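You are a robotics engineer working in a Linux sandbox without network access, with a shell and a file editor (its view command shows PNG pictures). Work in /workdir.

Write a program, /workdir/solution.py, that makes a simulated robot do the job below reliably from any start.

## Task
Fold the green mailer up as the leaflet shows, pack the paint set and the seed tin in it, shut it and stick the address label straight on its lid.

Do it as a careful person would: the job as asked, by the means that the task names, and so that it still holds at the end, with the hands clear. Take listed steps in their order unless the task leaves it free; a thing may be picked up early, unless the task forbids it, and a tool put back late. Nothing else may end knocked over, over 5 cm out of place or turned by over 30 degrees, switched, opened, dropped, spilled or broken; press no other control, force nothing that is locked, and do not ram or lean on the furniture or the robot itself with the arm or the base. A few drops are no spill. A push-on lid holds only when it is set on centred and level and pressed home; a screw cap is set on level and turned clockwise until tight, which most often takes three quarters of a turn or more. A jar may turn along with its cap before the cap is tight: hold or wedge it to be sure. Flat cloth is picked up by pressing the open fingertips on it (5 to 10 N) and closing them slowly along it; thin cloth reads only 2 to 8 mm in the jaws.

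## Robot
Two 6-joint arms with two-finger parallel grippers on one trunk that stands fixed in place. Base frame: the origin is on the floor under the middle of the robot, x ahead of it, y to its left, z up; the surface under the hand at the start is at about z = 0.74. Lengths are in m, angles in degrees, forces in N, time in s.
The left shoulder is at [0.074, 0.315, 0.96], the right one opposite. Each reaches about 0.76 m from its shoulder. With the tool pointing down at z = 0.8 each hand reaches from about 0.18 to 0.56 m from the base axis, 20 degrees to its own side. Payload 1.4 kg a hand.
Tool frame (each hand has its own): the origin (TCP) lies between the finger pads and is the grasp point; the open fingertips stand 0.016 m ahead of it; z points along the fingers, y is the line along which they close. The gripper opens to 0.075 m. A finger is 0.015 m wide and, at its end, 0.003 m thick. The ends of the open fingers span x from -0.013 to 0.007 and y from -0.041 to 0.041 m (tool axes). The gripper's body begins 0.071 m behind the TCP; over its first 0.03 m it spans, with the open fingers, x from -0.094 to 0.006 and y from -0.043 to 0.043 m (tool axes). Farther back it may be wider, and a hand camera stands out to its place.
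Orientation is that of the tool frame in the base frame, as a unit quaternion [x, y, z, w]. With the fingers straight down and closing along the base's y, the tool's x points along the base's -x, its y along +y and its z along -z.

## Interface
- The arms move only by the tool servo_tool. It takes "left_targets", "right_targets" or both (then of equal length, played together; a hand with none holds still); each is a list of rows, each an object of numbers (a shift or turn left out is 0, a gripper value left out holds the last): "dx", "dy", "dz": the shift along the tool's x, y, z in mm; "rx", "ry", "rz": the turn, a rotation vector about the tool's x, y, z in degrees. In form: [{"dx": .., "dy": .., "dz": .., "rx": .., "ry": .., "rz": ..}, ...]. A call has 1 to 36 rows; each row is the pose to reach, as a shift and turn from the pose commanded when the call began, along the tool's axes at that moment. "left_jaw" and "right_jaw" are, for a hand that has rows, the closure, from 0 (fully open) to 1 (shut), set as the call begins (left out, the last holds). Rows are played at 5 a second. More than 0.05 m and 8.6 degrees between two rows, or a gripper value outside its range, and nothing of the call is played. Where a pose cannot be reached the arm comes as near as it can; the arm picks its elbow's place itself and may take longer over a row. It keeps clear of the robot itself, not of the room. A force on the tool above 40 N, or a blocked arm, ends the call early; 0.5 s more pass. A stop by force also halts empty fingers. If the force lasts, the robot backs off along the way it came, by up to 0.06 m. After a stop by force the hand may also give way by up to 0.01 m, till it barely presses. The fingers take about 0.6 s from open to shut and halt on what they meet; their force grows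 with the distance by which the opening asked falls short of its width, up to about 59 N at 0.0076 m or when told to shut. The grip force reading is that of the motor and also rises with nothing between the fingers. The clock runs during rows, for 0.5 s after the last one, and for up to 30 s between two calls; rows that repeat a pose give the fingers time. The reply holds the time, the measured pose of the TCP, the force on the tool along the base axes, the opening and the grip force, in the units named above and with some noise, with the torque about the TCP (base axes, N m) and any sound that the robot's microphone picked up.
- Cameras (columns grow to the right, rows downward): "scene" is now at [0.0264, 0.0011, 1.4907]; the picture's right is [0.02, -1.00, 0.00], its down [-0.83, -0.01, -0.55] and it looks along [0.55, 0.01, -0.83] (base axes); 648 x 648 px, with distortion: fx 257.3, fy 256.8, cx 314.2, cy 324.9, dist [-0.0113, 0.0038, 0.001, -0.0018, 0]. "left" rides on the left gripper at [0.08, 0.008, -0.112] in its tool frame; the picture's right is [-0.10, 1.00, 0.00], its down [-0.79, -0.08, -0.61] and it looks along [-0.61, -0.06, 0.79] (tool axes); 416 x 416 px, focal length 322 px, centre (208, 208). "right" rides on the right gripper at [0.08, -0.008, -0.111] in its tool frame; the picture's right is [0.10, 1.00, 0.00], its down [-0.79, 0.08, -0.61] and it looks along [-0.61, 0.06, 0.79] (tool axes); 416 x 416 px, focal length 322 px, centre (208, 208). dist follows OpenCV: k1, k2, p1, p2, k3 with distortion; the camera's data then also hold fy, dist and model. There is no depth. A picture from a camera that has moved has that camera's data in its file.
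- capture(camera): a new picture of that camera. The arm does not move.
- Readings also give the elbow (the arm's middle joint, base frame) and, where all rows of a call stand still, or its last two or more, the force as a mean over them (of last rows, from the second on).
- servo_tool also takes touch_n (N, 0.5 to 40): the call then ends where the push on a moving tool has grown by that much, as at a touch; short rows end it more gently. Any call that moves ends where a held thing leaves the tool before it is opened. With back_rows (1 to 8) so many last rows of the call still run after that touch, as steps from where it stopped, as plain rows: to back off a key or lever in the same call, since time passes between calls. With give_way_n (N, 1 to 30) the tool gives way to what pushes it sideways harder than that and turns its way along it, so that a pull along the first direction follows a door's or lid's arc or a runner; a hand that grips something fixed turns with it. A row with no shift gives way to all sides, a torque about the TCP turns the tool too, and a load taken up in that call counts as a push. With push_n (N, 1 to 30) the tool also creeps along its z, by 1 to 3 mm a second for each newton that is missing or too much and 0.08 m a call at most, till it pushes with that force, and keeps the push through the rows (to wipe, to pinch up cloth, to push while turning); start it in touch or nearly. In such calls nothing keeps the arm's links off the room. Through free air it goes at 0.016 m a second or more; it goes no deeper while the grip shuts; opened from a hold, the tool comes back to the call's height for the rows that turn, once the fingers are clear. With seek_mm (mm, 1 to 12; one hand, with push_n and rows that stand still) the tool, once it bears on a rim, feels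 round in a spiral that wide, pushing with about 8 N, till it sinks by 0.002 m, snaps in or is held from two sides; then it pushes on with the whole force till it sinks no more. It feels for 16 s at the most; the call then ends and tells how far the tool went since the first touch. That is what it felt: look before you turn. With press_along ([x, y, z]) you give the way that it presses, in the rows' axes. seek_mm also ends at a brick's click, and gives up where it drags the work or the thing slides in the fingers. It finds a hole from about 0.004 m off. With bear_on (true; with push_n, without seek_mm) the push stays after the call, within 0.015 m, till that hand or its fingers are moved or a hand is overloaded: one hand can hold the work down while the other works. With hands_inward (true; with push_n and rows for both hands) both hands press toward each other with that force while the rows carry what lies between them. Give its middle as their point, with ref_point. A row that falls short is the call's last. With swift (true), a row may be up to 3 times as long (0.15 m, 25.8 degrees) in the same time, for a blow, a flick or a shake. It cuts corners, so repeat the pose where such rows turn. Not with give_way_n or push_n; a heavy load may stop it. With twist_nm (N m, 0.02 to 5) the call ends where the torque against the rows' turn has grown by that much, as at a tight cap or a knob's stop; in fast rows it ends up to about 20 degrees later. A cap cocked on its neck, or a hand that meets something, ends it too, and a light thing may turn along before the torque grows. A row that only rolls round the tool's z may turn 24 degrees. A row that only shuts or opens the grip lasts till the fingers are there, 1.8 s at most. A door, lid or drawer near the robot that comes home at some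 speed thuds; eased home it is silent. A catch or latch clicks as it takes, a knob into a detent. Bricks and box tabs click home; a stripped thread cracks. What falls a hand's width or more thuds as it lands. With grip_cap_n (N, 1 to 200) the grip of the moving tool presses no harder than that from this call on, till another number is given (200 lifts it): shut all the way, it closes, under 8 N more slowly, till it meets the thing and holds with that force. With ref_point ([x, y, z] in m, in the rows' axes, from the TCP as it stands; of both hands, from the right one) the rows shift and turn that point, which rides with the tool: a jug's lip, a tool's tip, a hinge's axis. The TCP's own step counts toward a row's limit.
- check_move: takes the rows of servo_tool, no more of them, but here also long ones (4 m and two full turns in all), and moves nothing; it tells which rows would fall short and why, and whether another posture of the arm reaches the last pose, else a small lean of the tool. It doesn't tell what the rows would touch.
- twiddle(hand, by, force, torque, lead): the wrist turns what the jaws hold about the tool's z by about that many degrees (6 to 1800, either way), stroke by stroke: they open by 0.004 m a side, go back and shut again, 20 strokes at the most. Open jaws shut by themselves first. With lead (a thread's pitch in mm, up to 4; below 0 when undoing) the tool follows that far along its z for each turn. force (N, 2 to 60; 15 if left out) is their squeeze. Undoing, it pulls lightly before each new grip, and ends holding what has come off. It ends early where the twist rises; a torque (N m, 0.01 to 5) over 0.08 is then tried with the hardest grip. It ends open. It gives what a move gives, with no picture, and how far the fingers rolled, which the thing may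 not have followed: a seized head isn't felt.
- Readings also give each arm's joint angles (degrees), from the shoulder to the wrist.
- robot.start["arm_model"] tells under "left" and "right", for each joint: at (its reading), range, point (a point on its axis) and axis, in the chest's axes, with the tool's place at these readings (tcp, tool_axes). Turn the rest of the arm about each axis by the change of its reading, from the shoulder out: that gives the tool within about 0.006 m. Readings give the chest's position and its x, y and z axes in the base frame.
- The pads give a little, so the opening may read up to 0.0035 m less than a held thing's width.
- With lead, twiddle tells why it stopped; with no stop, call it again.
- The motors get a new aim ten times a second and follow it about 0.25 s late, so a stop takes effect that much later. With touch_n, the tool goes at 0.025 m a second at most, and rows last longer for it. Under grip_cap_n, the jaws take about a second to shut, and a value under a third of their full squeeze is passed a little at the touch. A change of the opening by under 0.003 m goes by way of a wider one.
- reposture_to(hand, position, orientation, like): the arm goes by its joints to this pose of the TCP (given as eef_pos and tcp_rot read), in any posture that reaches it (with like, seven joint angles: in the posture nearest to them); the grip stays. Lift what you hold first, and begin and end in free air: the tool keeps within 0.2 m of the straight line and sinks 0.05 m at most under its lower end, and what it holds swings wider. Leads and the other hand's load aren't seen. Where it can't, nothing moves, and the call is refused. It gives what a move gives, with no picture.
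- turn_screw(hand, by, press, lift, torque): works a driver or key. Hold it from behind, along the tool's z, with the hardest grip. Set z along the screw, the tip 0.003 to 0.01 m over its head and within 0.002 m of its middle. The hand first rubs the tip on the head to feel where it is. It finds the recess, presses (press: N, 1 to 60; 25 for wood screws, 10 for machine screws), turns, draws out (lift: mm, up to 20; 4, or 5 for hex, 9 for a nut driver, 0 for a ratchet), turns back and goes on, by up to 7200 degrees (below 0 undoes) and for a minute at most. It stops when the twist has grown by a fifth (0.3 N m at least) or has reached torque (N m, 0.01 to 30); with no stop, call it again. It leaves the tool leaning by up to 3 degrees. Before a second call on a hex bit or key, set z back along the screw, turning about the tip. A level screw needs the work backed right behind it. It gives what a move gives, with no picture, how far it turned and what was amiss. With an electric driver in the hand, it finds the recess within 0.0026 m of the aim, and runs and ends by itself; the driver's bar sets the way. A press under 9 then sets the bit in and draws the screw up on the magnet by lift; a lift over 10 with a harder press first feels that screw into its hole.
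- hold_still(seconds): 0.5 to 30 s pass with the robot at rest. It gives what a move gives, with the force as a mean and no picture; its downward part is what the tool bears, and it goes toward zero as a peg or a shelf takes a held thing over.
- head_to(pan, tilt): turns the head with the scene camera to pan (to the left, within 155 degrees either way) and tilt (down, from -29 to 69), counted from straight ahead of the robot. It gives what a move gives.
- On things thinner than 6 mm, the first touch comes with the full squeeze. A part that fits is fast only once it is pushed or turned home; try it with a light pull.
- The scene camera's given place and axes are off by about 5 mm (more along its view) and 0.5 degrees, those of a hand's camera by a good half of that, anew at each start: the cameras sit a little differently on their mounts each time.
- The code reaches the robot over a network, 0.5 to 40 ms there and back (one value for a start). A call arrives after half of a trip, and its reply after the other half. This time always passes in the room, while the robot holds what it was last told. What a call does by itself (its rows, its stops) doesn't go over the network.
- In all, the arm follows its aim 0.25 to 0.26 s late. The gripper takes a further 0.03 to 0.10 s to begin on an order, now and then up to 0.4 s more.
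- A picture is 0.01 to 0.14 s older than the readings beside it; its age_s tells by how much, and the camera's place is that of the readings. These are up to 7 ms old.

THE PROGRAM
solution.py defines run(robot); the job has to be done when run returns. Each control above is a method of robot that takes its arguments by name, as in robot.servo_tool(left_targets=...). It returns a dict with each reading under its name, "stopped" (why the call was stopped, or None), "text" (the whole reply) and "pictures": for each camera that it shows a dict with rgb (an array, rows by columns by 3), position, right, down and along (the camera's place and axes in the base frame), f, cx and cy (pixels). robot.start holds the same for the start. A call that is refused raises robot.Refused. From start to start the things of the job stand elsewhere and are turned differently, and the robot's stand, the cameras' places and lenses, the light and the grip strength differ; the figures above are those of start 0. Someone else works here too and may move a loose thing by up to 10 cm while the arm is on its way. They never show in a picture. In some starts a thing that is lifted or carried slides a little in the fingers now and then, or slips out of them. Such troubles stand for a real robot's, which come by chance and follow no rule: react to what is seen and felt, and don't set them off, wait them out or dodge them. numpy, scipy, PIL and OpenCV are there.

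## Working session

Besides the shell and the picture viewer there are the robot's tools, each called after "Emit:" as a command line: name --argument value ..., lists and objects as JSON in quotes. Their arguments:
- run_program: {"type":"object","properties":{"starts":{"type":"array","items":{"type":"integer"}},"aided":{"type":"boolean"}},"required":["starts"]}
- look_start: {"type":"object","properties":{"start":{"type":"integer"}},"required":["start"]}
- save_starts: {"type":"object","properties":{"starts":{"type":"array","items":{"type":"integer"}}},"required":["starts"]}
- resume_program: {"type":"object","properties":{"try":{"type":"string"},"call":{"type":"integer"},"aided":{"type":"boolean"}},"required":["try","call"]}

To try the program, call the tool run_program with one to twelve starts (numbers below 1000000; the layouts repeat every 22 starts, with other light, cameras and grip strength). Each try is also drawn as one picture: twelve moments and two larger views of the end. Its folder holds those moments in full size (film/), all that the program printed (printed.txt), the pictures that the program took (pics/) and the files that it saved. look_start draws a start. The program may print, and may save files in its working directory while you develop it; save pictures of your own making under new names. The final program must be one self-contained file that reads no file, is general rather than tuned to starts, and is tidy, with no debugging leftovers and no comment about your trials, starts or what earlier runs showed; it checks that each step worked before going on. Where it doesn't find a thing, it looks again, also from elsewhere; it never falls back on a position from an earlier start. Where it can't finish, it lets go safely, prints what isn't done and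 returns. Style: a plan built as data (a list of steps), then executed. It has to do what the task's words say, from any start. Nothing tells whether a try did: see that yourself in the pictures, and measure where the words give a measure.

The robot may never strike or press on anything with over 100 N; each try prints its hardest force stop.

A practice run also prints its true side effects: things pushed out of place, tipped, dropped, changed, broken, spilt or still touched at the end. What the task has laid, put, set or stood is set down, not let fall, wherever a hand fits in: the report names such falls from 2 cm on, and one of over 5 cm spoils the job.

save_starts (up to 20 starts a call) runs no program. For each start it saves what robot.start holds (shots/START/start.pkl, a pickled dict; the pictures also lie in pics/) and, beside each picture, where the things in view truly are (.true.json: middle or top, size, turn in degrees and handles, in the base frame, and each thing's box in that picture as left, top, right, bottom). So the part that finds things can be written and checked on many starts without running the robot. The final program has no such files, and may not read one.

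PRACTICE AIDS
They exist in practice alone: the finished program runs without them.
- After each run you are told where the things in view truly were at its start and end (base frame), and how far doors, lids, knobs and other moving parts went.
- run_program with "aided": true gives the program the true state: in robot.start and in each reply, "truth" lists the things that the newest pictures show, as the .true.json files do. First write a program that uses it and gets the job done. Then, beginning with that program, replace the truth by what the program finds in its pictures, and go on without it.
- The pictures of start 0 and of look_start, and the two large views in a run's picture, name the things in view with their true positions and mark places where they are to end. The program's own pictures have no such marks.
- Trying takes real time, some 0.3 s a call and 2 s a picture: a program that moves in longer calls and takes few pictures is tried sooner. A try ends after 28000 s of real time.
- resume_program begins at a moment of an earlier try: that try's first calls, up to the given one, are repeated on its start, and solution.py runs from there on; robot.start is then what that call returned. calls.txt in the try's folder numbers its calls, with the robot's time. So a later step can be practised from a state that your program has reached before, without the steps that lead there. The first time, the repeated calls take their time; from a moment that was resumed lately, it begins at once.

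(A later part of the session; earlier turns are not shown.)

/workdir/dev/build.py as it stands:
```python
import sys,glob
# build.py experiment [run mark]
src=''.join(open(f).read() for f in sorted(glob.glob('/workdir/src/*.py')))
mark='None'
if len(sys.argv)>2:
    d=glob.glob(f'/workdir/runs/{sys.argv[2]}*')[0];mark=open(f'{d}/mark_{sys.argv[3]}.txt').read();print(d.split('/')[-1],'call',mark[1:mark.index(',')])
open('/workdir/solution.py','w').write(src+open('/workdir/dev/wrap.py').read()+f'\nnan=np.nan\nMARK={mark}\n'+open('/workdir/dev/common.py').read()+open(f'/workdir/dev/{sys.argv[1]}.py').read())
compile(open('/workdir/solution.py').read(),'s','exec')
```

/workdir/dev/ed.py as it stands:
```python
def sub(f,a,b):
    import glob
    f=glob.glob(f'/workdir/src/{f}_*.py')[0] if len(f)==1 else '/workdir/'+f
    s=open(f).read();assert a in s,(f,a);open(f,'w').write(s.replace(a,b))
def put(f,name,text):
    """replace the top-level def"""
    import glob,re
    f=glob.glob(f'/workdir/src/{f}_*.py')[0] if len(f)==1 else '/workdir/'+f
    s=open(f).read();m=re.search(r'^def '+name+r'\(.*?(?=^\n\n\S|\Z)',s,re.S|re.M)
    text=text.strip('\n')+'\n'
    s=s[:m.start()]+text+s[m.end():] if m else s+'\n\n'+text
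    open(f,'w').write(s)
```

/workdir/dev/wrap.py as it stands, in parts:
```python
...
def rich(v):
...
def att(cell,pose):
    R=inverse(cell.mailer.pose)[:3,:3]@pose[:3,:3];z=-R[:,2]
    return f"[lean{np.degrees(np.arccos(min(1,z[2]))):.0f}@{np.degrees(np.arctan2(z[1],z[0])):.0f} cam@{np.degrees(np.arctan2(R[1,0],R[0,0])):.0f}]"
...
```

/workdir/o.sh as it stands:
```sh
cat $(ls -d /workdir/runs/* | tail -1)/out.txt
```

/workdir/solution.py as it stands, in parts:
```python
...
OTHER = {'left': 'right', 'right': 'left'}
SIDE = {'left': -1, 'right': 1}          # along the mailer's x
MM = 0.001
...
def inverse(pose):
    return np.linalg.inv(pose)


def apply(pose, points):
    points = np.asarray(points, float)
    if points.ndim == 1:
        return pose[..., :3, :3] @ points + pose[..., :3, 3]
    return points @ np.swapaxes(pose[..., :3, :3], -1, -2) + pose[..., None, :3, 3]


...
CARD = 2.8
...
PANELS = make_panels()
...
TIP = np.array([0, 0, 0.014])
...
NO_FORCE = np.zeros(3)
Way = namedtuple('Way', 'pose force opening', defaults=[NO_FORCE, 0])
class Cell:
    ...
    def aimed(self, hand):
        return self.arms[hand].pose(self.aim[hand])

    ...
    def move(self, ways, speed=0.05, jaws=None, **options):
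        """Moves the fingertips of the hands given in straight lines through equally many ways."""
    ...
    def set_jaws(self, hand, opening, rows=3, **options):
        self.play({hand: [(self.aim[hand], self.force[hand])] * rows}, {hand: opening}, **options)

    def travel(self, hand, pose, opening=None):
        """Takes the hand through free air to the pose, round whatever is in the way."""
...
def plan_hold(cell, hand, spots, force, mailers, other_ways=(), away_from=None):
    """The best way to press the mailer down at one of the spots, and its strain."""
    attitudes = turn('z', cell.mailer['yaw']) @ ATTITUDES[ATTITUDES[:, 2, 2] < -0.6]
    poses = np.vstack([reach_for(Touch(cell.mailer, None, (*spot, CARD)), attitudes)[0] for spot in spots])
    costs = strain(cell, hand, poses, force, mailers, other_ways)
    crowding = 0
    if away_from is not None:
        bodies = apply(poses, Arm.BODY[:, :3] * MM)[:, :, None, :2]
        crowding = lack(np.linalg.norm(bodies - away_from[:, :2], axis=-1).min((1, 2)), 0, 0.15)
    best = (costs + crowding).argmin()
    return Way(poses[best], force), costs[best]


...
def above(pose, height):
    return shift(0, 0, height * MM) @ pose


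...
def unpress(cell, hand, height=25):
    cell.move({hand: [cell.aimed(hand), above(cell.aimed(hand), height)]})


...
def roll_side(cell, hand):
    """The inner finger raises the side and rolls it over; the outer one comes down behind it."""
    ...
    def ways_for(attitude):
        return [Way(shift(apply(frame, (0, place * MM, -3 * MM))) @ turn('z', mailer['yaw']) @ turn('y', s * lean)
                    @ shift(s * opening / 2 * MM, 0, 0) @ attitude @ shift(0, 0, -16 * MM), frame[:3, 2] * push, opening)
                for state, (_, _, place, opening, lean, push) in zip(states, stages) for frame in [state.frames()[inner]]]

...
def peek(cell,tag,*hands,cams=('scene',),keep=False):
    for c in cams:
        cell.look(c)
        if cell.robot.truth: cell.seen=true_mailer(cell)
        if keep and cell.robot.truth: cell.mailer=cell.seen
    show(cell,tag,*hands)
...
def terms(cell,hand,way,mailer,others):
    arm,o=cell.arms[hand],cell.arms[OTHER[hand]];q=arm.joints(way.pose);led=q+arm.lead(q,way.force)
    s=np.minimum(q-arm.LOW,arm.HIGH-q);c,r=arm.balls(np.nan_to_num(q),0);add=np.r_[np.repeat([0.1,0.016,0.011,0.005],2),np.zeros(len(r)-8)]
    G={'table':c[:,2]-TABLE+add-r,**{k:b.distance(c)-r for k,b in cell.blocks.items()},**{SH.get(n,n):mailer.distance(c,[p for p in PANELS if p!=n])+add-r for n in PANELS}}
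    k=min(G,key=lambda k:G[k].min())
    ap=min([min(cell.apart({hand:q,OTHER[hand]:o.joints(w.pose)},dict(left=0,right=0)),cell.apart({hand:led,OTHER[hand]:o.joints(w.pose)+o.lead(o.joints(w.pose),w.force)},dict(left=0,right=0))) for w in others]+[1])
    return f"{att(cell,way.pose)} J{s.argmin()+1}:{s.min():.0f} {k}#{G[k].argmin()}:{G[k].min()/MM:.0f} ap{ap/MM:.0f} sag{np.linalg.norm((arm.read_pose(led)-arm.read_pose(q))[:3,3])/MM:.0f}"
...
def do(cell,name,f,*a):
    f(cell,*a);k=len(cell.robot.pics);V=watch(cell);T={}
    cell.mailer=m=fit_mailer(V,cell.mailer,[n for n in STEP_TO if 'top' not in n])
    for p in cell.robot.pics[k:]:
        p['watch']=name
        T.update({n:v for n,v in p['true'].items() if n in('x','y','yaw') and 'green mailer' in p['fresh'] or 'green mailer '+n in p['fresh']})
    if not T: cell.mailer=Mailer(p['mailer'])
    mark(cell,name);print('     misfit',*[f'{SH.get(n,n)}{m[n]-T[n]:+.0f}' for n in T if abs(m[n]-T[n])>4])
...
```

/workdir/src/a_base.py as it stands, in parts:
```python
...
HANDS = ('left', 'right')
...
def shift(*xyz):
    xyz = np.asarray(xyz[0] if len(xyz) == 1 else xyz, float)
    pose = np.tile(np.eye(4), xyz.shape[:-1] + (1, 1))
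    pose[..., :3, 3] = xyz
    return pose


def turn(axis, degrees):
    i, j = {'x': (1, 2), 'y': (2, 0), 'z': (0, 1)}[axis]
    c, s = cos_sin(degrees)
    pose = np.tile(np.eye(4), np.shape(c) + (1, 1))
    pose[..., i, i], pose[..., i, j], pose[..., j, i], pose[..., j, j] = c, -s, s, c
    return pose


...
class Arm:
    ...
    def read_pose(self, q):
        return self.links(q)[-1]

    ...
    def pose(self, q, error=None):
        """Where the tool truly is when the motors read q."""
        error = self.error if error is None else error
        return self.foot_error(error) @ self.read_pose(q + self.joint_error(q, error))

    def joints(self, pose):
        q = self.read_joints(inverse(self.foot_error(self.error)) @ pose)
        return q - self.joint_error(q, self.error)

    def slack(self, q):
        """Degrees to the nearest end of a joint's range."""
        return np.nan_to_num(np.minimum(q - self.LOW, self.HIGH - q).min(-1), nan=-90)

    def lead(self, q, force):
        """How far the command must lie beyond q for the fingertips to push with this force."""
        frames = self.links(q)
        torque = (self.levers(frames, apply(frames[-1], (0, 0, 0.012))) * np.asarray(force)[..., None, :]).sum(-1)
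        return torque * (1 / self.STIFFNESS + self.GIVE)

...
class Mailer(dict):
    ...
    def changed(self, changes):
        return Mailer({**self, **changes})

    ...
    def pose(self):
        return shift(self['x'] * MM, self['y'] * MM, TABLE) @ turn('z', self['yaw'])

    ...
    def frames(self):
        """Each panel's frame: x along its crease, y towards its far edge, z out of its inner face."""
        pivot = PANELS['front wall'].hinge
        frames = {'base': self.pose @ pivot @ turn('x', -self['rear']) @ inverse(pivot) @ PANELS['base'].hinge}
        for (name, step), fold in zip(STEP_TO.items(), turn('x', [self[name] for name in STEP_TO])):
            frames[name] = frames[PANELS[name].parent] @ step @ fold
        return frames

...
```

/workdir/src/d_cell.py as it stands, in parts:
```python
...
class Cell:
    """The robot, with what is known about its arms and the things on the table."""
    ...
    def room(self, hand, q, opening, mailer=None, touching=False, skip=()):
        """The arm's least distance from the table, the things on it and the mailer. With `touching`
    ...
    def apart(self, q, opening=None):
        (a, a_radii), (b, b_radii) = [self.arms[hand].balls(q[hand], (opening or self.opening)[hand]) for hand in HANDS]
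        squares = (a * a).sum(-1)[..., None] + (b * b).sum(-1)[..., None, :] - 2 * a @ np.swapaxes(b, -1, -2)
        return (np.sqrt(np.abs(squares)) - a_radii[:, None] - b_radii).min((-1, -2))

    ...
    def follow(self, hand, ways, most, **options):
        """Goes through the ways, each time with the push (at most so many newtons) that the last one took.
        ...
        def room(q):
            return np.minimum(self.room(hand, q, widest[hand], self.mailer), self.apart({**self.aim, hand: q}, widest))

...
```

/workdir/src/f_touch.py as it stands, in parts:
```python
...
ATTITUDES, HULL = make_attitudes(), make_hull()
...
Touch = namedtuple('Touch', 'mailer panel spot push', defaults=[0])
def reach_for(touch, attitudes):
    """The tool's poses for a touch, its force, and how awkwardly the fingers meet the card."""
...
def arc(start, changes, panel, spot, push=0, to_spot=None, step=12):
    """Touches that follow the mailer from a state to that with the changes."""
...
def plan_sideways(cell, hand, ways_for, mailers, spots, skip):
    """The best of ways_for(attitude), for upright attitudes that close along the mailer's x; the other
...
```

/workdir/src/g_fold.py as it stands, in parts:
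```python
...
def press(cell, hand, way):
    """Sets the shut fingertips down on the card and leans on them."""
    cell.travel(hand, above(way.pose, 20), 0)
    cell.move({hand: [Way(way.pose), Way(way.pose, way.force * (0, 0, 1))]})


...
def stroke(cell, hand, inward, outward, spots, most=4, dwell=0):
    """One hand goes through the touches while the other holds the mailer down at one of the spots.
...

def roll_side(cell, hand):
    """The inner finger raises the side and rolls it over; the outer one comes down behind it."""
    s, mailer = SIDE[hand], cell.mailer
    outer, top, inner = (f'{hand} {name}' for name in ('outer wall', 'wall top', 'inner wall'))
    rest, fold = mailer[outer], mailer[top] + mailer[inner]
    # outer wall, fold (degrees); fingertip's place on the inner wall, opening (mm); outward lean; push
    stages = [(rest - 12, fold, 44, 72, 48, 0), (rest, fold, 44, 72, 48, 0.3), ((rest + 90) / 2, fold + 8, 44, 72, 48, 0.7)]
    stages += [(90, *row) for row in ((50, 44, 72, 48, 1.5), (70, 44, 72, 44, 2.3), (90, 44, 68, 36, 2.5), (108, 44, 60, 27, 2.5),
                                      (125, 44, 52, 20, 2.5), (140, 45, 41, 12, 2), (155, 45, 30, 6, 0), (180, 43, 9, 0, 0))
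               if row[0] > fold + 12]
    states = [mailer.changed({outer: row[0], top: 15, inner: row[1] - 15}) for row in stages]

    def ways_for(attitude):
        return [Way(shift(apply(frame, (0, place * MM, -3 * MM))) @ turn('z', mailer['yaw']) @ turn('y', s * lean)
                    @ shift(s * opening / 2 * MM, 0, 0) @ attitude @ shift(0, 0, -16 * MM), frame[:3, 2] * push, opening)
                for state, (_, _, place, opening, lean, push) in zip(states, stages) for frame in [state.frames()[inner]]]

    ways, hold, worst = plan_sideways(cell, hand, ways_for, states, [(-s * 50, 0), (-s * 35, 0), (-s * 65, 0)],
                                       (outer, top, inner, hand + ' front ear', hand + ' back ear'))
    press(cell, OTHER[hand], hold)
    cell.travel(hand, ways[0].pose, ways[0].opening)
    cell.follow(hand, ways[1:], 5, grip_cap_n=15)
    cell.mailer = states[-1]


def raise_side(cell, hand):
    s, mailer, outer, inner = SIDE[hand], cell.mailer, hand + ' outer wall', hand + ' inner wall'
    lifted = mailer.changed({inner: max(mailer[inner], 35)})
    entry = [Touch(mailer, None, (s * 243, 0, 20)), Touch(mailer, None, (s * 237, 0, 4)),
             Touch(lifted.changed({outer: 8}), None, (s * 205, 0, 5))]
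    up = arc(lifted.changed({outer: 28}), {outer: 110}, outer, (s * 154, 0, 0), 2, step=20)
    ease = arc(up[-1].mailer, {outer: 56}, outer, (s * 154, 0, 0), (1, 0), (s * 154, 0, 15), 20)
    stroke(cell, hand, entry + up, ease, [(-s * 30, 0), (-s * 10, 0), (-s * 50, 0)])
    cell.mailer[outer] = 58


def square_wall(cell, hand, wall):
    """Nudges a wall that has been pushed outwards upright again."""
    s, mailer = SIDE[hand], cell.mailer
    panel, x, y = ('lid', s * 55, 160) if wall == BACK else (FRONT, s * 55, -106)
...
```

Emit:
resume_program --try "046_start16" --call 538 --aided true

```text
start 16: the program ran to its end; ended at 1189 s after 295 calls; force stops 0; side effects: kit box is still touched; kit box left side is still touched; kit box left inner is still touched; picture: runs/049_start16/film.png
truly, at the start (base frame, m): green mailer middle [0.44, 0.021, 0.741], turned -94.0 degrees; paint set middle [0.459, 0.448, 0.758], turned 6.0 degrees; green mailer inside top [0.444, 0.021, 0.743], turned -94.0 degrees; seed tin middle [0.468, 0.358, 0.758], turned 6.0 degrees; address label middle [0.467, -0.293, 0.815], turned -100.0 degrees; green mailer left front ear middle [0.36, 0.141, 0.741], turned to -0.0 degrees (shut 90.0, open 0.0); green mailer left wall top middle [0.45, 0.181, 0.741], turned to 0.0 degrees (shut 90.0, open 0.0); green mailer left inner wall middle [0.452, 0.215, 0.741], turned to 0.0 degrees (shut 90.0, open 0.0); green mailer left outer wall middle [0.447, 0.146, 0.741], turned to -0.0 degrees (shut 90.0, open 0.0); green mailer front wall middle [0.352, 0.026, 0.741], turned to 0.0 degrees (shut 90.0, open 0.0); green mailer left back ear middle [0.533, 0.13, 0.741], turned to 0.0 degrees (shut 90.0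, open 0.0); label feeder middle [0.511, -0.301, 0.777], turned -100.0 degrees; gift board middle [0.464, 0.4, 0.744], turned 6.0 degrees; green mailer back wall middle [0.528, 0.016, 0.741], turned to -0.0 degrees (shut 90.0, open 0.0); green mailer right inner wall middle [0.428, -0.173, 0.741], turned to 0.0 degrees (shut 90.0, open 0.0); green mailer right front ear middle [0.346, -0.088, 0.741], turned to -0.0 degrees (shut 90.0, open 0.0)
truly, at the end (base frame, m): green mailer middle [0.415, -0.001, 0.741], turned -97.0 degrees; green mailer inside top [0.419, -0.002, 0.743], turned -97.0 degrees; address label middle [0.467, -0.293, 0.815], turned -100.0 degrees; green mailer left inner wall middle [0.425, 0.085, 0.777], turned to 123.0 degrees (shut 90.0, open 0.0); green mailer left outer wall middle [0.426, 0.091, 0.773], turned to 90.5 degrees (shut 90.0, open 0.0); green mailer left wall top middle [0.426, 0.088, 0.806], turned to 56.3 degrees (shut 90.0, open 0.0); green mailer left front ear middle [0.39, 0.093, 0.775], turned to 89.9 degrees (shut 90.0, open 0.0); green mailer right front ear middle [0.368, -0.087, 0.775], turned to 87.2 degrees (shut 90.0, open 0.0); green mailer right back ear middle [0.44, -0.098, 0.775], turned to 82.5 degrees (shut 90.0, open 0.0); green mailer front wall middle [0.354, 0.006, 0.772], turned to 81.7 degrees (shut 90.0, open 0.0); green mailer back wall middle [0.476, -0.009, 0.773], turned to 80.4 degrees (shut 90.0, open 0.0); green mailer right outer wall middle [0.399, -0.125, 0.742], turned to 0.0 degrees (shut 90.0, open 0.0); green mailer left lid wing middle [0.494, 0.093, 0.86], turned to 22.4 degrees (shut 90.0, open 0.0); green mailer right wall top middle [0.395, -0.16, 0.742], turned to -0.3 degrees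 (shut 90.0, open 0.0); green mailer lid middle [0.49, -0.01, 0.858], turned to 0.3 degrees (shut 90.0, open 0.0); green mailer right lid wing middle [0.478, -0.115, 0.858], turned to -1.1 degrees (shut 90.0, open 0.0)
truly, parts that move: green mailer left front ear turns from 90 (shut) to 0 (open) degrees: -0 at the start, -0 to 125.2 on the way, 89.9 at the end; green mailer left wall top turns from 90 (shut) to 0 (open) degrees: 0 at the start, -5.2 to 56.3 on the way, 56.3 at the end; green mailer left inner wall turns from 90 (shut) to 0 (open) degrees: 0 at the start, -0.1 to 130.3 on the way, 123 at the end; green mailer left outer wall turns from 90 (shut) to 0 (open) degrees: -0 at the start, -0.1 to 93.8 on the way, 90.5 at the end; green mailer front wall turns from 90 (shut) to 0 (open) degrees: 0 at the start, 0 to 92.4 on the way, 81.7 at the end; green mailer left back ear turns from 90 (shut) to 0 (open) degrees: 0 at the start, 0 to 110.5 on the way, 90 at the end; green mailer back wall turns from 90 (shut) to 0 (open) degrees: -0 at the start, -0 to 82.6 on the way, 80.4 at the end; green mailer right inner wall turns from 90 (shut) to 0 (open) degrees: 0 at the start, 0 to 38 on the way, 17.3 at the end
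```

```bash
cd /workdir && sh o.sh | cut -c1-150
```

```text
square_wall strain 1.53 hold [lean20@-30 cam@-14] [45.  0.] push [lean50@-150 cam@-127] [lean50@-135 cam@-112] [lean50@-150 cam@-127]
947 #560 dwelt l[-55,-61,48] e[0,-3,-3] F[-0.8,0.3,1.4] w0 x=406 y=10 yaw=-95 F=92 B=83 Lfe=85 Lbe=85 Rfe=88 Rbe=83
968 #575 == sqf Lw=22
     misfit Li-4
988 #586 a0 l[-203,0,6] e[8,-4,1] F[9.6,0.2,-0.1] w31 F=84
989 #589 a10 l[-195,2,18] e[10,-2,4] F[9.6,0.4,-0.7] w31 y=2 Lo=3 Lt=2 Li=2
990 #592 a16 l[-193,2,24] e[9,-2,1] F[9.2,-0.1,-0.8] w31 Lo=1 Lt=8 Li=7
990 #595 a22 l[-191,2,30] e[10,-3,1] F[9.2,0.1,-2.2] w31 Lt=11 Li=11
991 #598 a25 l[-190,2,32] e[8,-3,-1] F[8.9,-0.3,-2.0] w31 
992 #601 a26 l[-189,2,34] e[8,-3,-2] F[8.9,-0.4,-1.7] w31 Lt=13 Li=13
993 #604 a31 l[-187,2,38] e[9,-3,1] F[9.4,0.0,-2.9] w31 Lt=15 Li=16
993 #607 a33 l[-185,2,41] e[8,-3,0] F[9.3,-0.1,-3.1] w31 Li=19
994 #610 a37 l[-183,2,44] e[8,-3,1] F[9.4,0.1,-3.8] w31 x=404 Li=22
995 #613 a41 l[-179,2,48] e[9,-3,2] F[9.6,0.6,-4.8] w31 Li=27
996 #616 a45 l[-177,2,51] e[9,-3,2] F[9.5,0.3,-5.2] w31 Lt=12 Li=34
996 #619 a51 l[-172,1,55] e[11,-3,4] F[9.4,0.3,-6.1] w30 Li=41
1008 #627 a1 l[-194,2,7] e[17,-3,2] F[7.3,0.1,-0.2] w30 Lt=-4 Li=10
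1009 #630 a13 l[-191,2,21] e[14,-3,6] F[8.3,0.6,-2.1] w30 Lt=-0 Li=20
1010 #633 a22 l[-188,2,30] e[14,-3,4] F[8.0,0.5,-3.2] w30 Lt=2 Li=27
1011 #636 a28 l[-173,0,35] e[25,-4,1] F[5.4,-0.1,-1.4] w30 Lt=10 Li=40
1012 #639 a31 l[-169,0,38] e[26,-4,0] F[4.5,-0.1,-1.9] w30 Li=43
1013 #642 a32 l[-162,-1,40] e[32,-5,-1] F[3.2,-0.3,-0.7] w30 Lo=5 Lt=11
1036 #654 == pl Lt=-1 Li=17
     misfit
1059 #667 a1 r[202,0,11] e[-9,-4,5] F[-10.6,2.9,-6.1] w31 y=4 B=81 Lo=0
1060 #670 a9 r[198,1,19] e[-7,-2,2] F[-9.9,1.2,-1.1] w31 x=406 y=8 Ro=2 Rt=2 Ri=2
1061 #673 a15 r[196,1,25] e[-6,-2,1] F[-9.5,0.3,-1.2] w31 Ro=-0 Rt=6 Ri=6
1062 #676 a20 r[195,1,31] e[-6,-2,1] F[-9.8,0.5,-2.3] w31 Rt=9 Ri=9
1062 #679 a24 r[193,1,34] e[-5,-3,0] F[-9.8,0.1,-2.3] w31 Rt=11 Ri=11
1063 #682 a26 r[192,1,37] e[-4,-3,-1] F[-9.6,-0.3,-2.0] w31 
1064 #685 a29 r[191,1,39] e[-4,-2,0] F[-10.0,0.0,-2.7] w31 Rt=13 Ri=14
1065 #688 a31 r[190,1,42] e[-4,-3,0] F[-10.3,0.2,-3.1] w31 Ri=15
1065 #691 a34 r[188,1,44] e[-4,-2,1] F[-10.7,0.6,-4.1] w31 Ri=18
1066 #694 a49 r[141,-3,57] e[-49,-7,11] F[-1.5,0.8,-1.5] w30 Rt=-2 Ri=2
1079 #702 a1 r[197,0,10] e[-14,-3,5] F[-8.4,1.6,-3.2] w31 y=10
1080 #705 a9 r[196,0,19] e[-10,-3,2] F[-8.9,1.4,-1.5] w31 Rt=2 Ri=6
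1081 #708 a16 r[194,0,26] e[-9,-3,1] F[-8.8,0.9,-2.0] w30 Rt=5 Ri=9
1082 #711 a20 r[193,0,31] e[-8,-3,0] F[-8.6,0.4,-1.6] w30 Rt=7 Ri=12
1082 #714 a24 r[192,0,35] e[-7,-3,0] F[-8.8,0.3,-2.1] w30 Rt=9 Ri=14
1083 #717 a27 r[190,0,38] e[-6,-4,0] F[-8.9,0.3,-2.6] w30 Rt=10 Ri=15
1084 #720 a30 r[189,-1,41] e[-6,-4,0] F[-9.1,0.4,-3.0] w30 Rt=12 Ri=17
1084 #723 a33 r[187,0,43] e[-6,-4,0] F[-9.4,0.6,-3.5] w30 Ri=18
1085 #726 a35 r[186,-1,45] e[-5,-4,0] F[-9.8,0.6,-3.6] w31 Rt=13 Ri=20
1086 #729 a37 r[184,0,47] e[-5,-4,1] F[-10.0,0.6,-4.0] w31 Ri=23
1087 #732 a39 r[183,-1,49] e[-5,-4,0] F[-10.3,0.9,-4.2] w31 Ri=25
1087 #735 a41 r[181,-1,50] e[-5,-4,1] F[-10.8,1.3,-4.9] w31 Ri=27
1088 #738 a47 r[177,-1,55] e[-8,-4,4] F[-11.3,2.3,-7.2] w31 Rt=11 Ri=36
1113 #752 == pr Rt=-0 Ri=17
     misfit Li-8
raise_side strain 0.24 hold [lean20@-120 cam@-136] [50.  0.] push [lean40@-144 cam@-59] [lean60@-154 cam@-62]
1140 #775 dwelt l[-85,3,68] e[-8,3,8] F[8.4,2.1,-4.9] w0 y=4 yaw=-97 F=82 B=79 Lfe=125 Lbe=110 Lo=94 Lt=7 Li=23
1154 #786 == raised Lfe=85 Lo=45 Lt=1
     misfit
side [0.2 0.2] [lean40@-90 cam@-90] [lean30@-22 cam@-31]
1173 #797 f l[-184,-3,67] e[1,-2,1] F[0.5,0.3,-0.3] w72 Lbe=85 Lo=47
1175 #800 f l[-137,-4,85] e[1,-3,1] F[1.3,0.7,-1.1] w72 Lo=73
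1177 #803 f l[-87,-7,68] e[-2,-6,-8] F[1.4,-0.3,-0.4] w72 Lfe=97 Lbe=95 Lo=91 Lt=13 Li=42
1178 #806 f l[-77,-3,63] e[1,-2,-2] F[-0.2,-0.5,-1.1] w72 Lfe=99 Lbe=97 Lt=16 Li=54
1179 #809 f l[-74,2,60] e[2,3,5] F[-0.1,-0.2,-1.5] w68 Lfe=96 Lbe=95 Li=66
1180 #812 f l[-76,2,52] e[0,3,4] F[0.2,0.4,-2.8] w62 Lfe=90 Lbe=90 Li=86
1181 #815 f l[-85,1,39] e[-6,2,-2] F[-1.3,-1.8,-0.6] w53 Lfe=89 Lbe=89 Lo=88 Lt=15 Li=116
1182 #818 f l[-79,2,39] e[2,3,3] F[-0.8,-0.1,-1.2] w41 Lt=13 Li=120
1183 #821 f l[-81,4,36] e[4,5,5] F[-0.3,0.4,-0.8] w29 Lo=90 Lt=17 Li=130
1184 #824 f l[-83,3,34] e[10,4,5] F[-1.1,0.1,-0.6] w24 Lt=28 Li=128
1184 #825 x l[-83,3,34] e[10,4,5] F[-1.1,0.1,-0.6] w24 
1184 #825 == rolled 
1186 #829 sq25 l[-89,3,34] e[4,4,5] F[0.1,0.4,-1.4] w10 Lt=51 Li=124
1188 #833 sq60 l[-90,3,34] e[3,4,4] F[0.4,0.4,-1.7] w8 Lt=56
1188 #833 == squeezed 
```

```bash
cd /workdir && python3 - <<'E'
import sys;sys.path.insert(0,'dev')
from ed import *
sub('f',"(*spot, CARD)), attitudes)","(*spot, CARD)[:3]), attitudes)")
sub('f',"ATTITUDES[:, 2, 2] < -0.6]","ATTITUDES[:, 2, 2] < -0.6]")
put('g','seat_side','''
def seat_side(cell, hand):
    """While the hand keeps the rolled side together, the other one presses its tabs into their slots."""
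    s, other, clicks = SIDE[hand], OTHER[hand], cell.clicks
    cell.set_jaws(hand, 0, 6, grip_cap_n=50)
    cell.set_jaws(hand, 10.5)
    cell.mailer.update({hand + ' outer wall': 90, hand + ' wall top': 90, hand + ' inner wall': 90})
    astride = Way(cell.aimed(hand), NO_FORCE, 10)
    y = apply(inverse(cell.mailer.pose) @ astride.pose, TIP)[1] / MM
    way, cost = plan_hold(cell, other, [(s * 88, y + along, 68) for along in (25, 35)], np.array([0, 0, -20]), [cell.mailer], [astride])
    print('seat', cost, terms(cell, other, way, cell.mailer, [astride]))
    unpress(cell, other)
    cell.travel(other, above(way.pose, 15), 0)
    for push in (0, 4, 8, 12, 16, 20, 23):
        cell.move({other: [Way(way.pose, np.array([0, 0, -push]))]}, speed=0.025)
        peek(cell, f'p{push}', other, hand, cams=[other])
        if cell.clicks > clicks:
            break
    unpress(cell, other)
    peek(cell, 'off', cams=[other])
    assert cell.clicks > clicks
    cell.set_jaws(hand, 30)
    cell.move({hand: [above(cell.aimed(hand), 55)]})
''')
sub('g',"apply(frame, (0, place * MM, -3 * MM))","apply(frame, (s * 15 * MM, place * MM, -3 * MM))")
E
cat > dev/f10.py <<'E'
QUIET=['f']
def main(cell):
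    do(cell,'sl',seat_side,'left')
    do(cell,'rr',raise_side,'right')
    assert cell.mailer['right outer wall']>30
    QUIET.clear()
    roll_side(cell,'right');mark(cell,'rolled')
    do(cell,'sr',seat_side,'right')
E
python3 dev/build.py f10 049 squeezed;python3 dev/fake.py | grep -v ' #[0-9]* '; python3 -c "
import solution as S;print(S.PANELS['left inner wall'].hinge.round(2))"
```

```text
049_start16 call 833
seat 4.895895360942869 [lean30@-0 cam@-17] J3:44 lid#22:12 ap-19 sag137
[('main', 1394), ('do', 1385), ('seat_side', 1258)] AssertionError()
 cpu 1
[[ 0.  -1.   0.  -0.2]
 [ 1.   0.   0.   0. ]
 [ 0.   0.   1.   0. ]
 [ 0.   0.   0.   1. ]]
```

```bash
cd /workdir && cat > dev/st.py <<'E'
import sys,glob
sys.argv=['x'];exec(open('/workdir/dev/vis.py').read());exec(open('/workdir/dev/common.py').read())
def load(run,name):
    cell=Cell.__new__(Cell);cell.__dict__.update(rich(eval(open(glob.glob(f'/workdir/runs/{run}*')[0]+f'/mark_{name}.txt').read(),dict(nan=np.nan))[1]));return cell
E
cat > tmp/t.py <<'E'
exec(open('/workdir/dev/st.py').read())
cell=load('049','squeezed');m=cell.mailer;m.update({'left wall top':90,'left inner wall':90})
a=cell.arms['right'];F=np.array([0,0,-18.])
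att_=turn('z',m['yaw'])@ATTITUDES
for dy in (0,-15):
 ql=cell.arms['left'].joints(shift(m.pose[:3,1]*dy*MM)@cell.aimed('left'))
 for y in (25,35):
  P=reach_for(Touch(m,None,(-88,y+dy,68)),att_)[0];q=a.joints(P);ok=a.slack(q)>3;P=P[ok];q=q[ok];led=q+a.lead(q,F)
  J=dict(left=10,right=0);A=cell.apart(dict(left=ql,right=q),J);B=cell.apart(dict(left=ql,right=led),J);R=cell.room('right',q,0,m,True)
  sag=np.linalg.norm((a.read_pose(led)-a.read_pose(q))[:,:3,3],axis=1)
  for i in np.argsort(-np.minimum.reduce([A,B,R+.005,0.14-sag]))[:4]: print(dy,y,att(cell,P[i]),np.array([A[i],B[i],R[i],sag[i]])*1000,a.slack(led[i]).round())
E
python3 tmp/t.py
```

```text
0 25 [lean40@18 cam@-5] [ -2.9  -0.3  -5.7 122.4] 40.0
0 25 [lean80@11 cam@74] [  7.9  59.2  -8.8 142.7] 25.0
0 25 [lean80@-0 cam@-73] [ 25.1  75.5  -9.5 137.2] 34.0
0 25 [lean20@-0 cam@-76] [  0.    7.3  -9.9 110.4] 27.0
0 35 [lean40@-0 cam@-19] [ -3.9   5.9  -5.5 140.4] 53.0
0 35 [lean80@-11 cam@-105] [ 22.1  67.6  -9.2 141.6] 19.0
0 35 [lean40@-0 cam@-37] [ -6.4  19.4  -9.2 136.8] 53.0
0 35 [lean50@-0 cam@-42] [  6.8  34.5 -10.9 146.4] 56.0
-15 25 [lean80@-0 cam@-73] [ 25.1  76.1  -7.1 136.3] 35.0
-15 25 [lean40@18 cam@-5] [ -2.9  -0.2  -5.5 121.4] 43.0
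-15 25 [lean30@22 cam@-34] [ -3.6  20.2  -7.1 104.5] 24.0
-15 25 [lean40@18 cam@-22] [  0.4   8.9  -9.5 118. ] 42.0
-15 35 [lean30@22 cam@-19] [  0.5  13.7  -5.1 105.6] 21.0
-15 35 [lean40@18 cam@-5] [  5.4   2.7  -6.4 122.1] 41.0
-15 35 [lean40@18 cam@-22] [  7.1  17.7  -7.4 118.8] 40.0
-15 35 [lean80@11 cam@74] [ 12.1  60.1  -8.8 142.3] 26.0
```

```bash
cd /workdir && python3 - <<'E'
import sys;sys.path.insert(0,'dev')
from ed import *
put('g','seat_side','''
def seat_side(cell, hand):
    clicks = cell.clicks
    for n in (25,60):
        cell.set_jaws(hand, 0, 6, grip_cap_n=n)
        peek(cell, f'sq{n}', hand, cams=[hand,OTHER[hand]])
    mark(cell,'sq'+hand)
    assert cell.clicks > clicks
    cell.set_jaws(hand, 30)
    cell.move({hand: [above(cell.aimed(hand), 55)]})
    unpress(cell, OTHER[hand])
''')
put('g','raise_side','''
def raise_side(cell, hand):
    """Stands the side up against the ears, and there breaks the crease on top of the outer wall."""
    s, mailer = SIDE[hand], cell.mailer
    outer, top, inner = (f'{hand} {name}' for name in ('outer wall', 'wall top', 'inner wall'))
    lifted, spot = mailer.changed({top: 4, inner: max(mailer[inner], 22)}), (s * 181, 0, 0)
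    entry = [Touch(mailer, None, (s * 243, 0, 20)), Touch(mailer, None, (s * 237, 0, 4)),
             Touch(lifted.changed({outer: 8}), None, (s * 205, 0, 5))]
    up = arc(lifted.changed({outer: 22}), {outer: 92}, inner, spot, 1.6, step=20)
    over = arc(lifted.changed({outer: 95, top: 15, inner: 30}), {top: 85}, inner, spot, 5)
    ease = arc(over[-1].mailer, {outer: 52, top: 45, inner: 20}, inner, spot, 0, (s * 181, 0, 18), 20)
    stroke(cell, hand, entry + up + over, ease, [(-s * 30, 0), (-s * 10, 0)], 8, 8)
    cell.mailer.update({outer: 50, top: 42})
''')
sub('g',"states = [mailer.changed({outer: row[0], top: 15, inner: row[1] - 15}) for row in stages]","states = [mailer.changed({outer: row[0], top: min(0.7 * row[1], 90), inner: row[1] - min(0.7 * row[1], 90)}) for row in stages]")
E
cat > dev/f10.py <<'E'
QUIET=[]
def main(cell):
  for h in HANDS:
    do(cell,'r'+h,raise_side,h)
    assert cell.mailer[h+' outer wall']>30
    roll_side(cell,h)
    do(cell,'s'+h,seat_side,h)
E
python3 dev/build.py f10 049 pr;python3 dev/fake.py | grep -v ' #[0-9]* '
```

```text
049_start16 call 752
raise_side strain 0.41 hold [lean20@-90 cam@-122] [30. -0.] push [lean40@-126 cam@-55] [lean60@-141 cam@-56] [lean60@-141 cam@-64] [lean50@-135 cam@-78]
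     misfit
side [0.4 0.1] [lean25@-90 cam@-90] [lean30@-22 cam@-31]
[('main', 1389), ('do', 1376), ('seat_side', 1248)] AssertionError()
 cpu 16
```

Emit:
resume_program --try "049_start16" --call 752 --aided true

```text
start 16: the program ran to its end; ended at 1196 s after 83 calls; force stops 0; side effects: kit box left side is still touched; kit box left inner is still touched; picture: runs/050_start16/film.png
truly, at the start (base frame, m): green mailer middle [0.44, 0.021, 0.741], turned -94.0 degrees; paint set middle [0.459, 0.448, 0.758], turned 6.0 degrees; green mailer inside top [0.444, 0.021, 0.743], turned -94.0 degrees; seed tin middle [0.468, 0.358, 0.758], turned 6.0 degrees; address label middle [0.467, -0.293, 0.815], turned -100.0 degrees; green mailer left front ear middle [0.36, 0.141, 0.741], turned to -0.0 degrees (shut 90.0, open 0.0); green mailer left wall top middle [0.45, 0.181, 0.741], turned to 0.0 degrees (shut 90.0, open 0.0); green mailer left inner wall middle [0.452, 0.215, 0.741], turned to 0.0 degrees (shut 90.0, open 0.0); green mailer left outer wall middle [0.447, 0.146, 0.741], turned to -0.0 degrees (shut 90.0, open 0.0); green mailer front wall middle [0.352, 0.026, 0.741], turned to 0.0 degrees (shut 90.0, open 0.0); green mailer left back ear middle [0.533, 0.13, 0.741], turned to 0.0 degrees (shut 90.0, open 0.0); label feeder middle [0.511, -0.301, 0.777], turned -100.0 degrees; gift board middle [0.464, 0.4, 0.744], turned 6.0 degrees; green mailer back wall middle [0.528, 0.016, 0.741], turned to -0.0 degrees (shut 90.0, open 0.0); green mailer right inner wall middle [0.428, -0.173, 0.741], turned to 0.0 degrees (shut 90.0, open 0.0); green mailer right front ear middle [0.346, -0.088, 0.741], turned to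 -0.0 degrees (shut 90.0, open 0.0)
truly, at the end (base frame, m): green mailer middle [0.414, 0.002, 0.741], turned -96.0 degrees; paint set middle [0.459, 0.448, 0.758], turned 6.0 degrees; green mailer inside top [0.418, 0.001, 0.743], turned -96.0 degrees; address label middle [0.467, -0.293, 0.815], turned -100.0 degrees; green mailer left front ear middle [0.388, 0.095, 0.775], turned to 89.2 degrees (shut 90.0, open 0.0); green mailer left inner wall middle [0.421, 0.064, 0.796], turned to 76.0 degrees (shut 90.0, open 0.0); green mailer left wall top middle [0.424, 0.094, 0.807], turned to 41.8 degrees (shut 90.0, open 0.0); green mailer left outer wall middle [0.424, 0.095, 0.773], turned to 88.5 degrees (shut 90.0, open 0.0); green mailer right front ear middle [0.369, -0.085, 0.775], turned to 87.2 degrees (shut 90.0, open 0.0); green mailer right back ear middle [0.44, -0.095, 0.775], turned to 82.5 degrees (shut 90.0, open 0.0); green mailer right outer wall middle [0.401, -0.123, 0.742], turned to 0.1 degrees (shut 90.0, open 0.0); green mailer front wall middle [0.354, 0.008, 0.772], turned to 81.6 degrees (shut 90.0, open 0.0); green mailer back wall middle [0.475, -0.005, 0.773], turned to 82.3 degrees (shut 90.0, open 0.0); green mailer right wall top middle [0.398, -0.157, 0.742], turned to -0.3 degrees (shut 90.0, open 0.0); green mailer left lid wing middle [0.488, 0.098, 0.86], turned to 22.4 degrees (shut 90.0, open 0.0); green mailer lid middle [0.486, -0.006, 0.858], turned to 0.2 degrees (shut 90.0, open 0.0)
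truly, parts that move: green mailer left front ear turns from 90 (shut) to 0 (open) degrees: -0 at the start, -0 to 105 on the way, 89.2 at the end; green mailer left wall top turns from 90 (shut) to 0 (open) degrees: 0 at the start, -5.2 to 69.9 on the way, 41.8 at the end; green mailer left inner wall turns from 90 (shut) to 0 (open) degrees: 0 at the start, -0.1 to 76 on the way, 76 at the end; green mailer left outer wall turns from 90 (shut) to 0 (open) degrees: -0 at the start, -0.1 to 92.1 on the way, 88.5 at the end; green mailer front wall turns from 90 (shut) to 0 (open) degrees: 0 at the start, 0 to 92.4 on the way, 81.6 at the end; green mailer left back ear turns from 90 (shut) to 0 (open) degrees: 0 at the start, 0 to 105 on the way, 105 at the end; green mailer back wall turns from 90 (shut) to 0 (open) degrees: -0 at the start, -0 to 82.6 on the way, 82.3 at the end; green mailer right inner wall turns from 90 (shut) to 0 (open) degrees: 0 at the start, 0 to 38 on the way, 17.3 at the end
```

```bash
cd /workdir && sh o.sh | cut -c1-150
```

```text
raise_side strain 0.41 hold [lean20@-90 cam@-122] [30. -0.] push [lean40@-126 cam@-55] [lean60@-141 cam@-56] [lean60@-141 cam@-64] [lean50@-135 cam@-7
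1134 #761 f l[-236,-1,7] e[1,-1,-1] F[-0.5,-0.5,0.9] w0 x=406 y=10 yaw=-96 F=83 B=81 Lfe=84 Li=18 Rfe=87 Rbe=83
1136 #764 f l[-217,2,5] e[-12,2,-4] F[3.8,1.7,-0.4] w0 
1137 #767 f l[-178,2,35] e[1,2,1] F[0.3,-1.2,1.3] w0 Lbe=84 Lo=13 Lt=7 Li=34
1138 #770 f l[-159,1,61] e[1,1,1] F[0.6,-0.6,0.7] w0 Lo=35 Lw=22
1140 #773 f l[-141,0,78] e[-1,0,1] F[1.6,0.0,-0.4] w0 Lo=51 Li=32
1141 #776 f l[-114,0,88] e[1,0,0] F[1.1,-0.7,-0.6] w0 Lo=70
1142 #779 f l[-87,-1,89] e[0,-1,0] F[1.3,-0.0,-0.9] w0 Lfe=89 Lbe=89 Lo=89 Lt=5 Li=29
1143 #782 f l[-75,-2,82] e[0,-2,-5] F[2.5,-0.8,-3.1] w0 Lfe=102 Lbe=99 Lo=92 Lt=15 Li=45
1144 #785 f l[-73,-2,79] e[-2,-2,-5] F[2.7,-0.0,-4.1] w0 Lfe=105 Lbe=101 Lt=20 Li=47
1144 #788 f l[-69,-3,73] e[-2,-3,-7] F[1.0,-0.9,-4.1] w0 Lfe=103 Lt=34 Li=52
1145 #791 f l[-68,-2,68] e[-4,-2,-7] F[0.6,-0.6,-3.5] w0 Lbe=99 Lt=46
1146 #794 f l[-66,-1,67] e[-3,-1,-4] F[0.6,0.5,-3.3] w0 Lfe=97 Lbe=95 Lt=50
1148 #797 f l[-66,-1,64] e[-3,-1,-2] F[0.4,0.8,-3.9] w0 Lfe=92 Lbe=93 Lt=59
1149 #800 f l[-69,-1,58] e[-6,-1,-3] F[0.6,1.5,-5.0] w0 Lfe=89 Lbe=89 Lo=87 Lt=70 Li=56
1158 #802 dwelt l[-69,0,58] e[-6,0,-3] F[0.4,1.2,-4.7] w0 
1172 #813 == rleft Lfe=85 Lo=49 Lt=40 Li=31 Ri=17
     misfit
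side [0.3 0.1] [lean33@-90 cam@-90] [lean30@-22 cam@-31]
1190 #824 f l[-139,-18,68] e[1,-2,0] F[-0.2,-0.4,-0.1] w72 Lbe=85 Lo=51
1191 #827 f l[-101,-18,64] e[0,-2,-1] F[-0.3,-0.4,-0.3] w72 Lo=71 Lt=46 Li=34
1193 #830 f l[-74,-21,47] e[-2,-5,-5] F[-0.2,-0.2,-0.9] w72 F=82 Lfe=87 Lbe=86 Lo=78 Lt=61 Li=45
1194 #833 f l[-71,-18,44] e[0,-2,0] F[0.4,1.0,-2.0] w58 Lfe=89 Lbe=105 Lo=87 Lt=52 Li=60
[('main', 1388), ('roll_side', 1213), ('follow', 759), ('move', 751), ('play', 724)] Trouble('stopped in row 2 (left hand): the held thing left the to
```

```bash
cd /workdir && python3 - <<'E'
import sys;sys.path.insert(0,'dev')
from ed import *
put('g','raise_side','''
def raise_side(cell, hand):
    s, mailer, outer, inner = SIDE[hand], cell.mailer, hand + ' outer wall', hand + ' inner wall'
    lifted, spot = mailer.changed({inner: max(mailer[inner], 30)}), (s * 181, 0, 0)
    entry = [Touch(mailer, None, (s * 243, 0, 20)), Touch(mailer, None, (s * 237, 0, 4)),
             Touch(lifted.changed({outer: 8}), None, (s * 205, 0, 5))]
    up = arc(lifted.changed({outer: 20}), {outer: 88}, inner, spot, 1.4, step=20)
    ease = arc(up[-1].mailer, {outer: 46, inner: 15}, inner, spot, 0, (s * 181, 0, 15), 20)
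    stroke(cell, hand, entry + up, ease, [(-s * 30, 0), (-s * 10, 0), (-s * 50, 0)])
    cell.mailer[outer] = 46
''')
put('g','roll_side','''
def roll_side(cell, hand):
    """The inner finger stands the side up against the ears and rolls it over, pushing close to the
    two creases so that both bend. The outer finger comes down behind the wall."""
    s, mailer = SIDE[hand], cell.mailer
    names = outer, top, inner = [f'{hand} {name}' for name in ('outer wall', 'wall top', 'inner wall')]
    rest = np.array([mailer[name] for name in names])
    # the three creases; the fingertip's place on the inner wall and the opening (mm); outward lean; push
    stages = [(rest - (10, 0, 0), 17, 42, 48, 0), (rest, 17, 42, 48, 0.3)]
    stages += [(np.maximum(rest, row[0]), *row[1:]) for row in (
        ((70, 3, 22), 17, 42, 48, 0.7), ((90, 5, 28), 17, 42, 48, 1.3), ((93, 18, 42), 17, 42, 46, 4),
        ((93, 34, 48), 17, 42, 40, 4.5), ((92, 50, 50), 17, 39, 32, 4), ((91, 66, 54), 18, 34, 24, 4),
        ((90, 78, 60), 21, 29, 15, 3.5), ((90, 86, 70), 26, 22, 8, 2), ((90, 90, 84), 34, 14, 2, 0))]
    states = [mailer.changed(dict(zip(names, row[0]))) for row in stages]

    def ways_for(attitude):
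        return [Way(shift(apply(frame, (s * 15 * MM * 0, place * MM, -3 * MM))) @ turn('z', mailer['yaw']) @ turn('y', s * lean)
                    @ shift(s * opening / 2 * MM, 0, 0) @ attitude @ shift(0, 0, -16 * MM), frame[:3, 2] * push, opening)
                for state, (_, place, opening, lean, push) in zip(states, stages) for frame in [state.frames()[inner]]]

    ways, hold, worst = plan_sideways(cell, hand, ways_for, states, [(-s * 50, 0), (-s * 35, 0)],
                                      (*names, hand + ' front ear', hand + ' back ear'))
    press(cell, OTHER[hand], hold)
    cell.travel(hand, ways[0].pose, ways[0].opening)
    cell.follow(hand, ways[1:], 8, grip_cap_n=25)
    cell.mailer.update(dict.fromkeys(names, 90))
'''.replace('s * 15 * MM * 0','0'))
sub('d',"""r'row (\\d+) \\((\\w+) hand\\): the force'""","""r'row (\\d+) \\((\\w+) hand\\): the (force|held thing)'""")
E
sed -i "s/do(cell,'r'+h,raise_side,h)/QUIET.append('f');do(cell,'r'+h,raise_side,h);QUIET.clear()/" dev/f10.py
python3 dev/build.py f10 049 pr;python3 dev/fake.py | grep -v ' #[0-9]* '
```

```text
049_start16 call 752
raise_side strain 0.20 hold [lean30@-112 cam@-104] [50.  0.] push [lean40@-162 cam@-74] [lean60@-180 cam@-82] [lean60@-167 cam@-76]
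     misfit
side [0.3 0.1] [lean33@-93 cam@-89] [lean30@-22 cam@-14]
[('main', 1388), ('do', 1375), ('seat_side', 1247)] AssertionError()
 cpu 16
```

Emit:
resume_program --try "049_start16" --call 752 --aided true

```text
start 16: the program ran to its end; ended at 1191 s after 78 calls; force stops 0; side effects: kit box is still touched; kit box left side is still touched; kit box left inner is still touched; picture: runs/051_start16/film.png
truly, at the start (base frame, m): green mailer middle [0.44, 0.021, 0.741], turned -94.0 degrees; paint set middle [0.459, 0.448, 0.758], turned 6.0 degrees; green mailer inside top [0.444, 0.021, 0.743], turned -94.0 degrees; seed tin middle [0.468, 0.358, 0.758], turned 6.0 degrees; address label middle [0.467, -0.293, 0.815], turned -100.0 degrees; green mailer left front ear middle [0.36, 0.141, 0.741], turned to -0.0 degrees (shut 90.0, open 0.0); green mailer left wall top middle [0.45, 0.181, 0.741], turned to 0.0 degrees (shut 90.0, open 0.0); green mailer left inner wall middle [0.452, 0.215, 0.741], turned to 0.0 degrees (shut 90.0, open 0.0); green mailer left outer wall middle [0.447, 0.146, 0.741], turned to -0.0 degrees (shut 90.0, open 0.0); green mailer front wall middle [0.352, 0.026, 0.741], turned to 0.0 degrees (shut 90.0, open 0.0); green mailer left back ear middle [0.533, 0.13, 0.741], turned to 0.0 degrees (shut 90.0, open 0.0); label feeder middle [0.511, -0.301, 0.777], turned -100.0 degrees; gift board middle [0.464, 0.4, 0.744], turned 6.0 degrees; green mailer back wall middle [0.528, 0.016, 0.741], turned to -0.0 degrees (shut 90.0, open 0.0); green mailer right inner wall middle [0.428, -0.173, 0.741], turned to 0.0 degrees (shut 90.0, open 0.0); green mailer right front ear middle [0.346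, -0.088, 0.741], turned to -0.0 degrees (shut 90.0, open 0.0)
truly, at the end (base frame, m): green mailer middle [0.414, 0.005, 0.741], turned -96.0 degrees; green mailer inside top [0.418, 0.005, 0.743], turned -96.0 degrees; seed tin middle [0.468, 0.358, 0.758], turned 6.0 degrees; address label middle [0.467, -0.293, 0.815], turned -100.0 degrees; green mailer left wall top middle [0.423, 0.095, 0.806], turned to 68.1 degrees (shut 90.0, open 0.0); green mailer left inner wall middle [0.423, 0.092, 0.776], turned to 111.9 degrees (shut 90.0, open 0.0); green mailer left outer wall middle [0.423, 0.098, 0.773], turned to 90.0 degrees (shut 90.0, open 0.0); green mailer left front ear middle [0.387, 0.099, 0.775], turned to 89.5 degrees (shut 90.0, open 0.0); green mailer right front ear middle [0.369, -0.082, 0.775], turned to 87.2 degrees (shut 90.0, open 0.0); green mailer right back ear middle [0.441, -0.091, 0.775], turned to 82.5 degrees (shut 90.0, open 0.0); green mailer right outer wall middle [0.402, -0.119, 0.742], turned to 0.4 degrees (shut 90.0, open 0.0); green mailer front wall middle [0.354, 0.012, 0.772], turned to 82.2 degrees (shut 90.0, open 0.0); green mailer back wall middle [0.475, -0.001, 0.773], turned to 81.8 degrees (shut 90.0, open 0.0); green mailer left lid wing middle [0.488, 0.102, 0.86], turned to 22.4 degrees (shut 90.0, open 0.0); green mailer right wall top middle [0.398, -0.154, 0.742], turned to -0.3 degrees (shut 90.0, open 0.0); green mailer right lid wing middle [0.477, -0.107, 0.859], turned to -1.1 degrees (shut 90.0, open 0.0)
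truly, parts that move: green mailer left front ear turns from 90 (shut) to 0 (open) degrees: -0 at the start, -0 to 106.9 on the way, 89.5 at the end; green mailer left wall top turns from 90 (shut) to 0 (open) degrees: 0 at the start, -1 to 72.5 on the way, 68.1 at the end; green mailer left inner wall turns from 90 (shut) to 0 (open) degrees: 0 at the start, 0 to 111.9 on the way, 111.9 at the end; green mailer left outer wall turns from 90 (shut) to 0 (open) degrees: -0 at the start, -0 to 92.4 on the way, 90 at the end; green mailer front wall turns from 90 (shut) to 0 (open) degrees: 0 at the start, 0 to 83.3 on the way, 82.2 at the end; green mailer left back ear turns from 90 (shut) to 0 (open) degrees: 0 at the start, 0 to 103.3 on the way, 89.5 at the end; green mailer back wall turns from 90 (shut) to 0 (open) degrees: -0 at the start, -0 to 81.8 on the way, 81.8 at the end; green mailer right inner wall turns from 90 (shut) to 0 (open) degrees: 0 at the start, 0 to 17.3 on the way, 17.3 at the end
```

```bash
cd /workdir && sh o.sh | cut -c1-150
```

```text
raise_side strain 0.20 hold [lean30@-112 cam@-104] [50.  0.] push [lean40@-162 cam@-74] [lean60@-180 cam@-82] [lean60@-167 cam@-76]
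1141 #773 dwelt l[-89,0,88] e[1,0,-1] F[0.2,-0.4,-0.4] w0 x=406 y=10 yaw=-96 F=83 B=80 Lfe=89 Lbe=89 Lo=87 Lt=5 Li=29 Lw=22 Rfe=87 Rbe=83
1157 #784 == rleft Lfe=85 Lo=40 Lt=1 Li=23 Ri=17
     misfit
side [0.3 0.1] [lean33@-93 cam@-89] [lean30@-22 cam@-14]
1178 #795 f l[-171,-3,46] e[1,-2,1] F[0.1,-0.1,-0.1] w42 Lbe=85
1179 #798 f l[-132,-1,71] e[1,0,1] F[-0.5,-1.3,0.6] w42 Lo=72
1181 #801 f l[-104,-1,72] e[-3,0,0] F[1.2,0.2,-0.5] w42 Lfe=90 Lbe=90 Lo=90 Lt=3
1182 #804 f l[-92,-2,65] e[-3,-1,-2] F[3.2,0.5,-3.8] w42 Lfe=107 Lbe=103 Lo=92 Lt=17 Li=43
1183 #807 f l[-89,-2,60] e[-3,-1,-2] F[1.0,-0.2,-5.1] w42 Lfe=105 Lbe=102 Lt=40
1184 #810 f l[-91,-2,57] e[-5,-1,-2] F[-0.3,-0.4,-4.5] w39 Lfe=96 Lbe=95 Lt=60 Li=45
1185 #813 f l[-92,-1,56] e[-6,0,0] F[-0.0,1.6,-6.5] w34 Lfe=89 Lbe=92 Lo=89 Lt=71 Li=52
1186 #816 f l[-93,1,51] e[-8,2,1] F[-2.2,0.6,-5.4] w30 Lbe=89 Lt=72 Li=69
1186 #819 f l[-89,3,46] e[-4,4,3] F[-2.4,0.6,-3.5] w22 Lt=70 Li=82
1188 #822 f l[-87,3,43] e[0,4,10] F[1.4,3.5,-6.7] w14 Li=99
1189 #826 sq25 l[-89,3,43] e[-2,4,10] F[1.9,3.3,-6.8] w9 Lt=68 Li=111
1191 #830 sq60 l[-89,3,43] e[-2,4,10] F[2.1,3.2,-6.9] w9 B=82
1191 #830 == sqleft 
[('main', 1388), ('do', 1375), ('seat_side', 1247)] AssertionError()
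```

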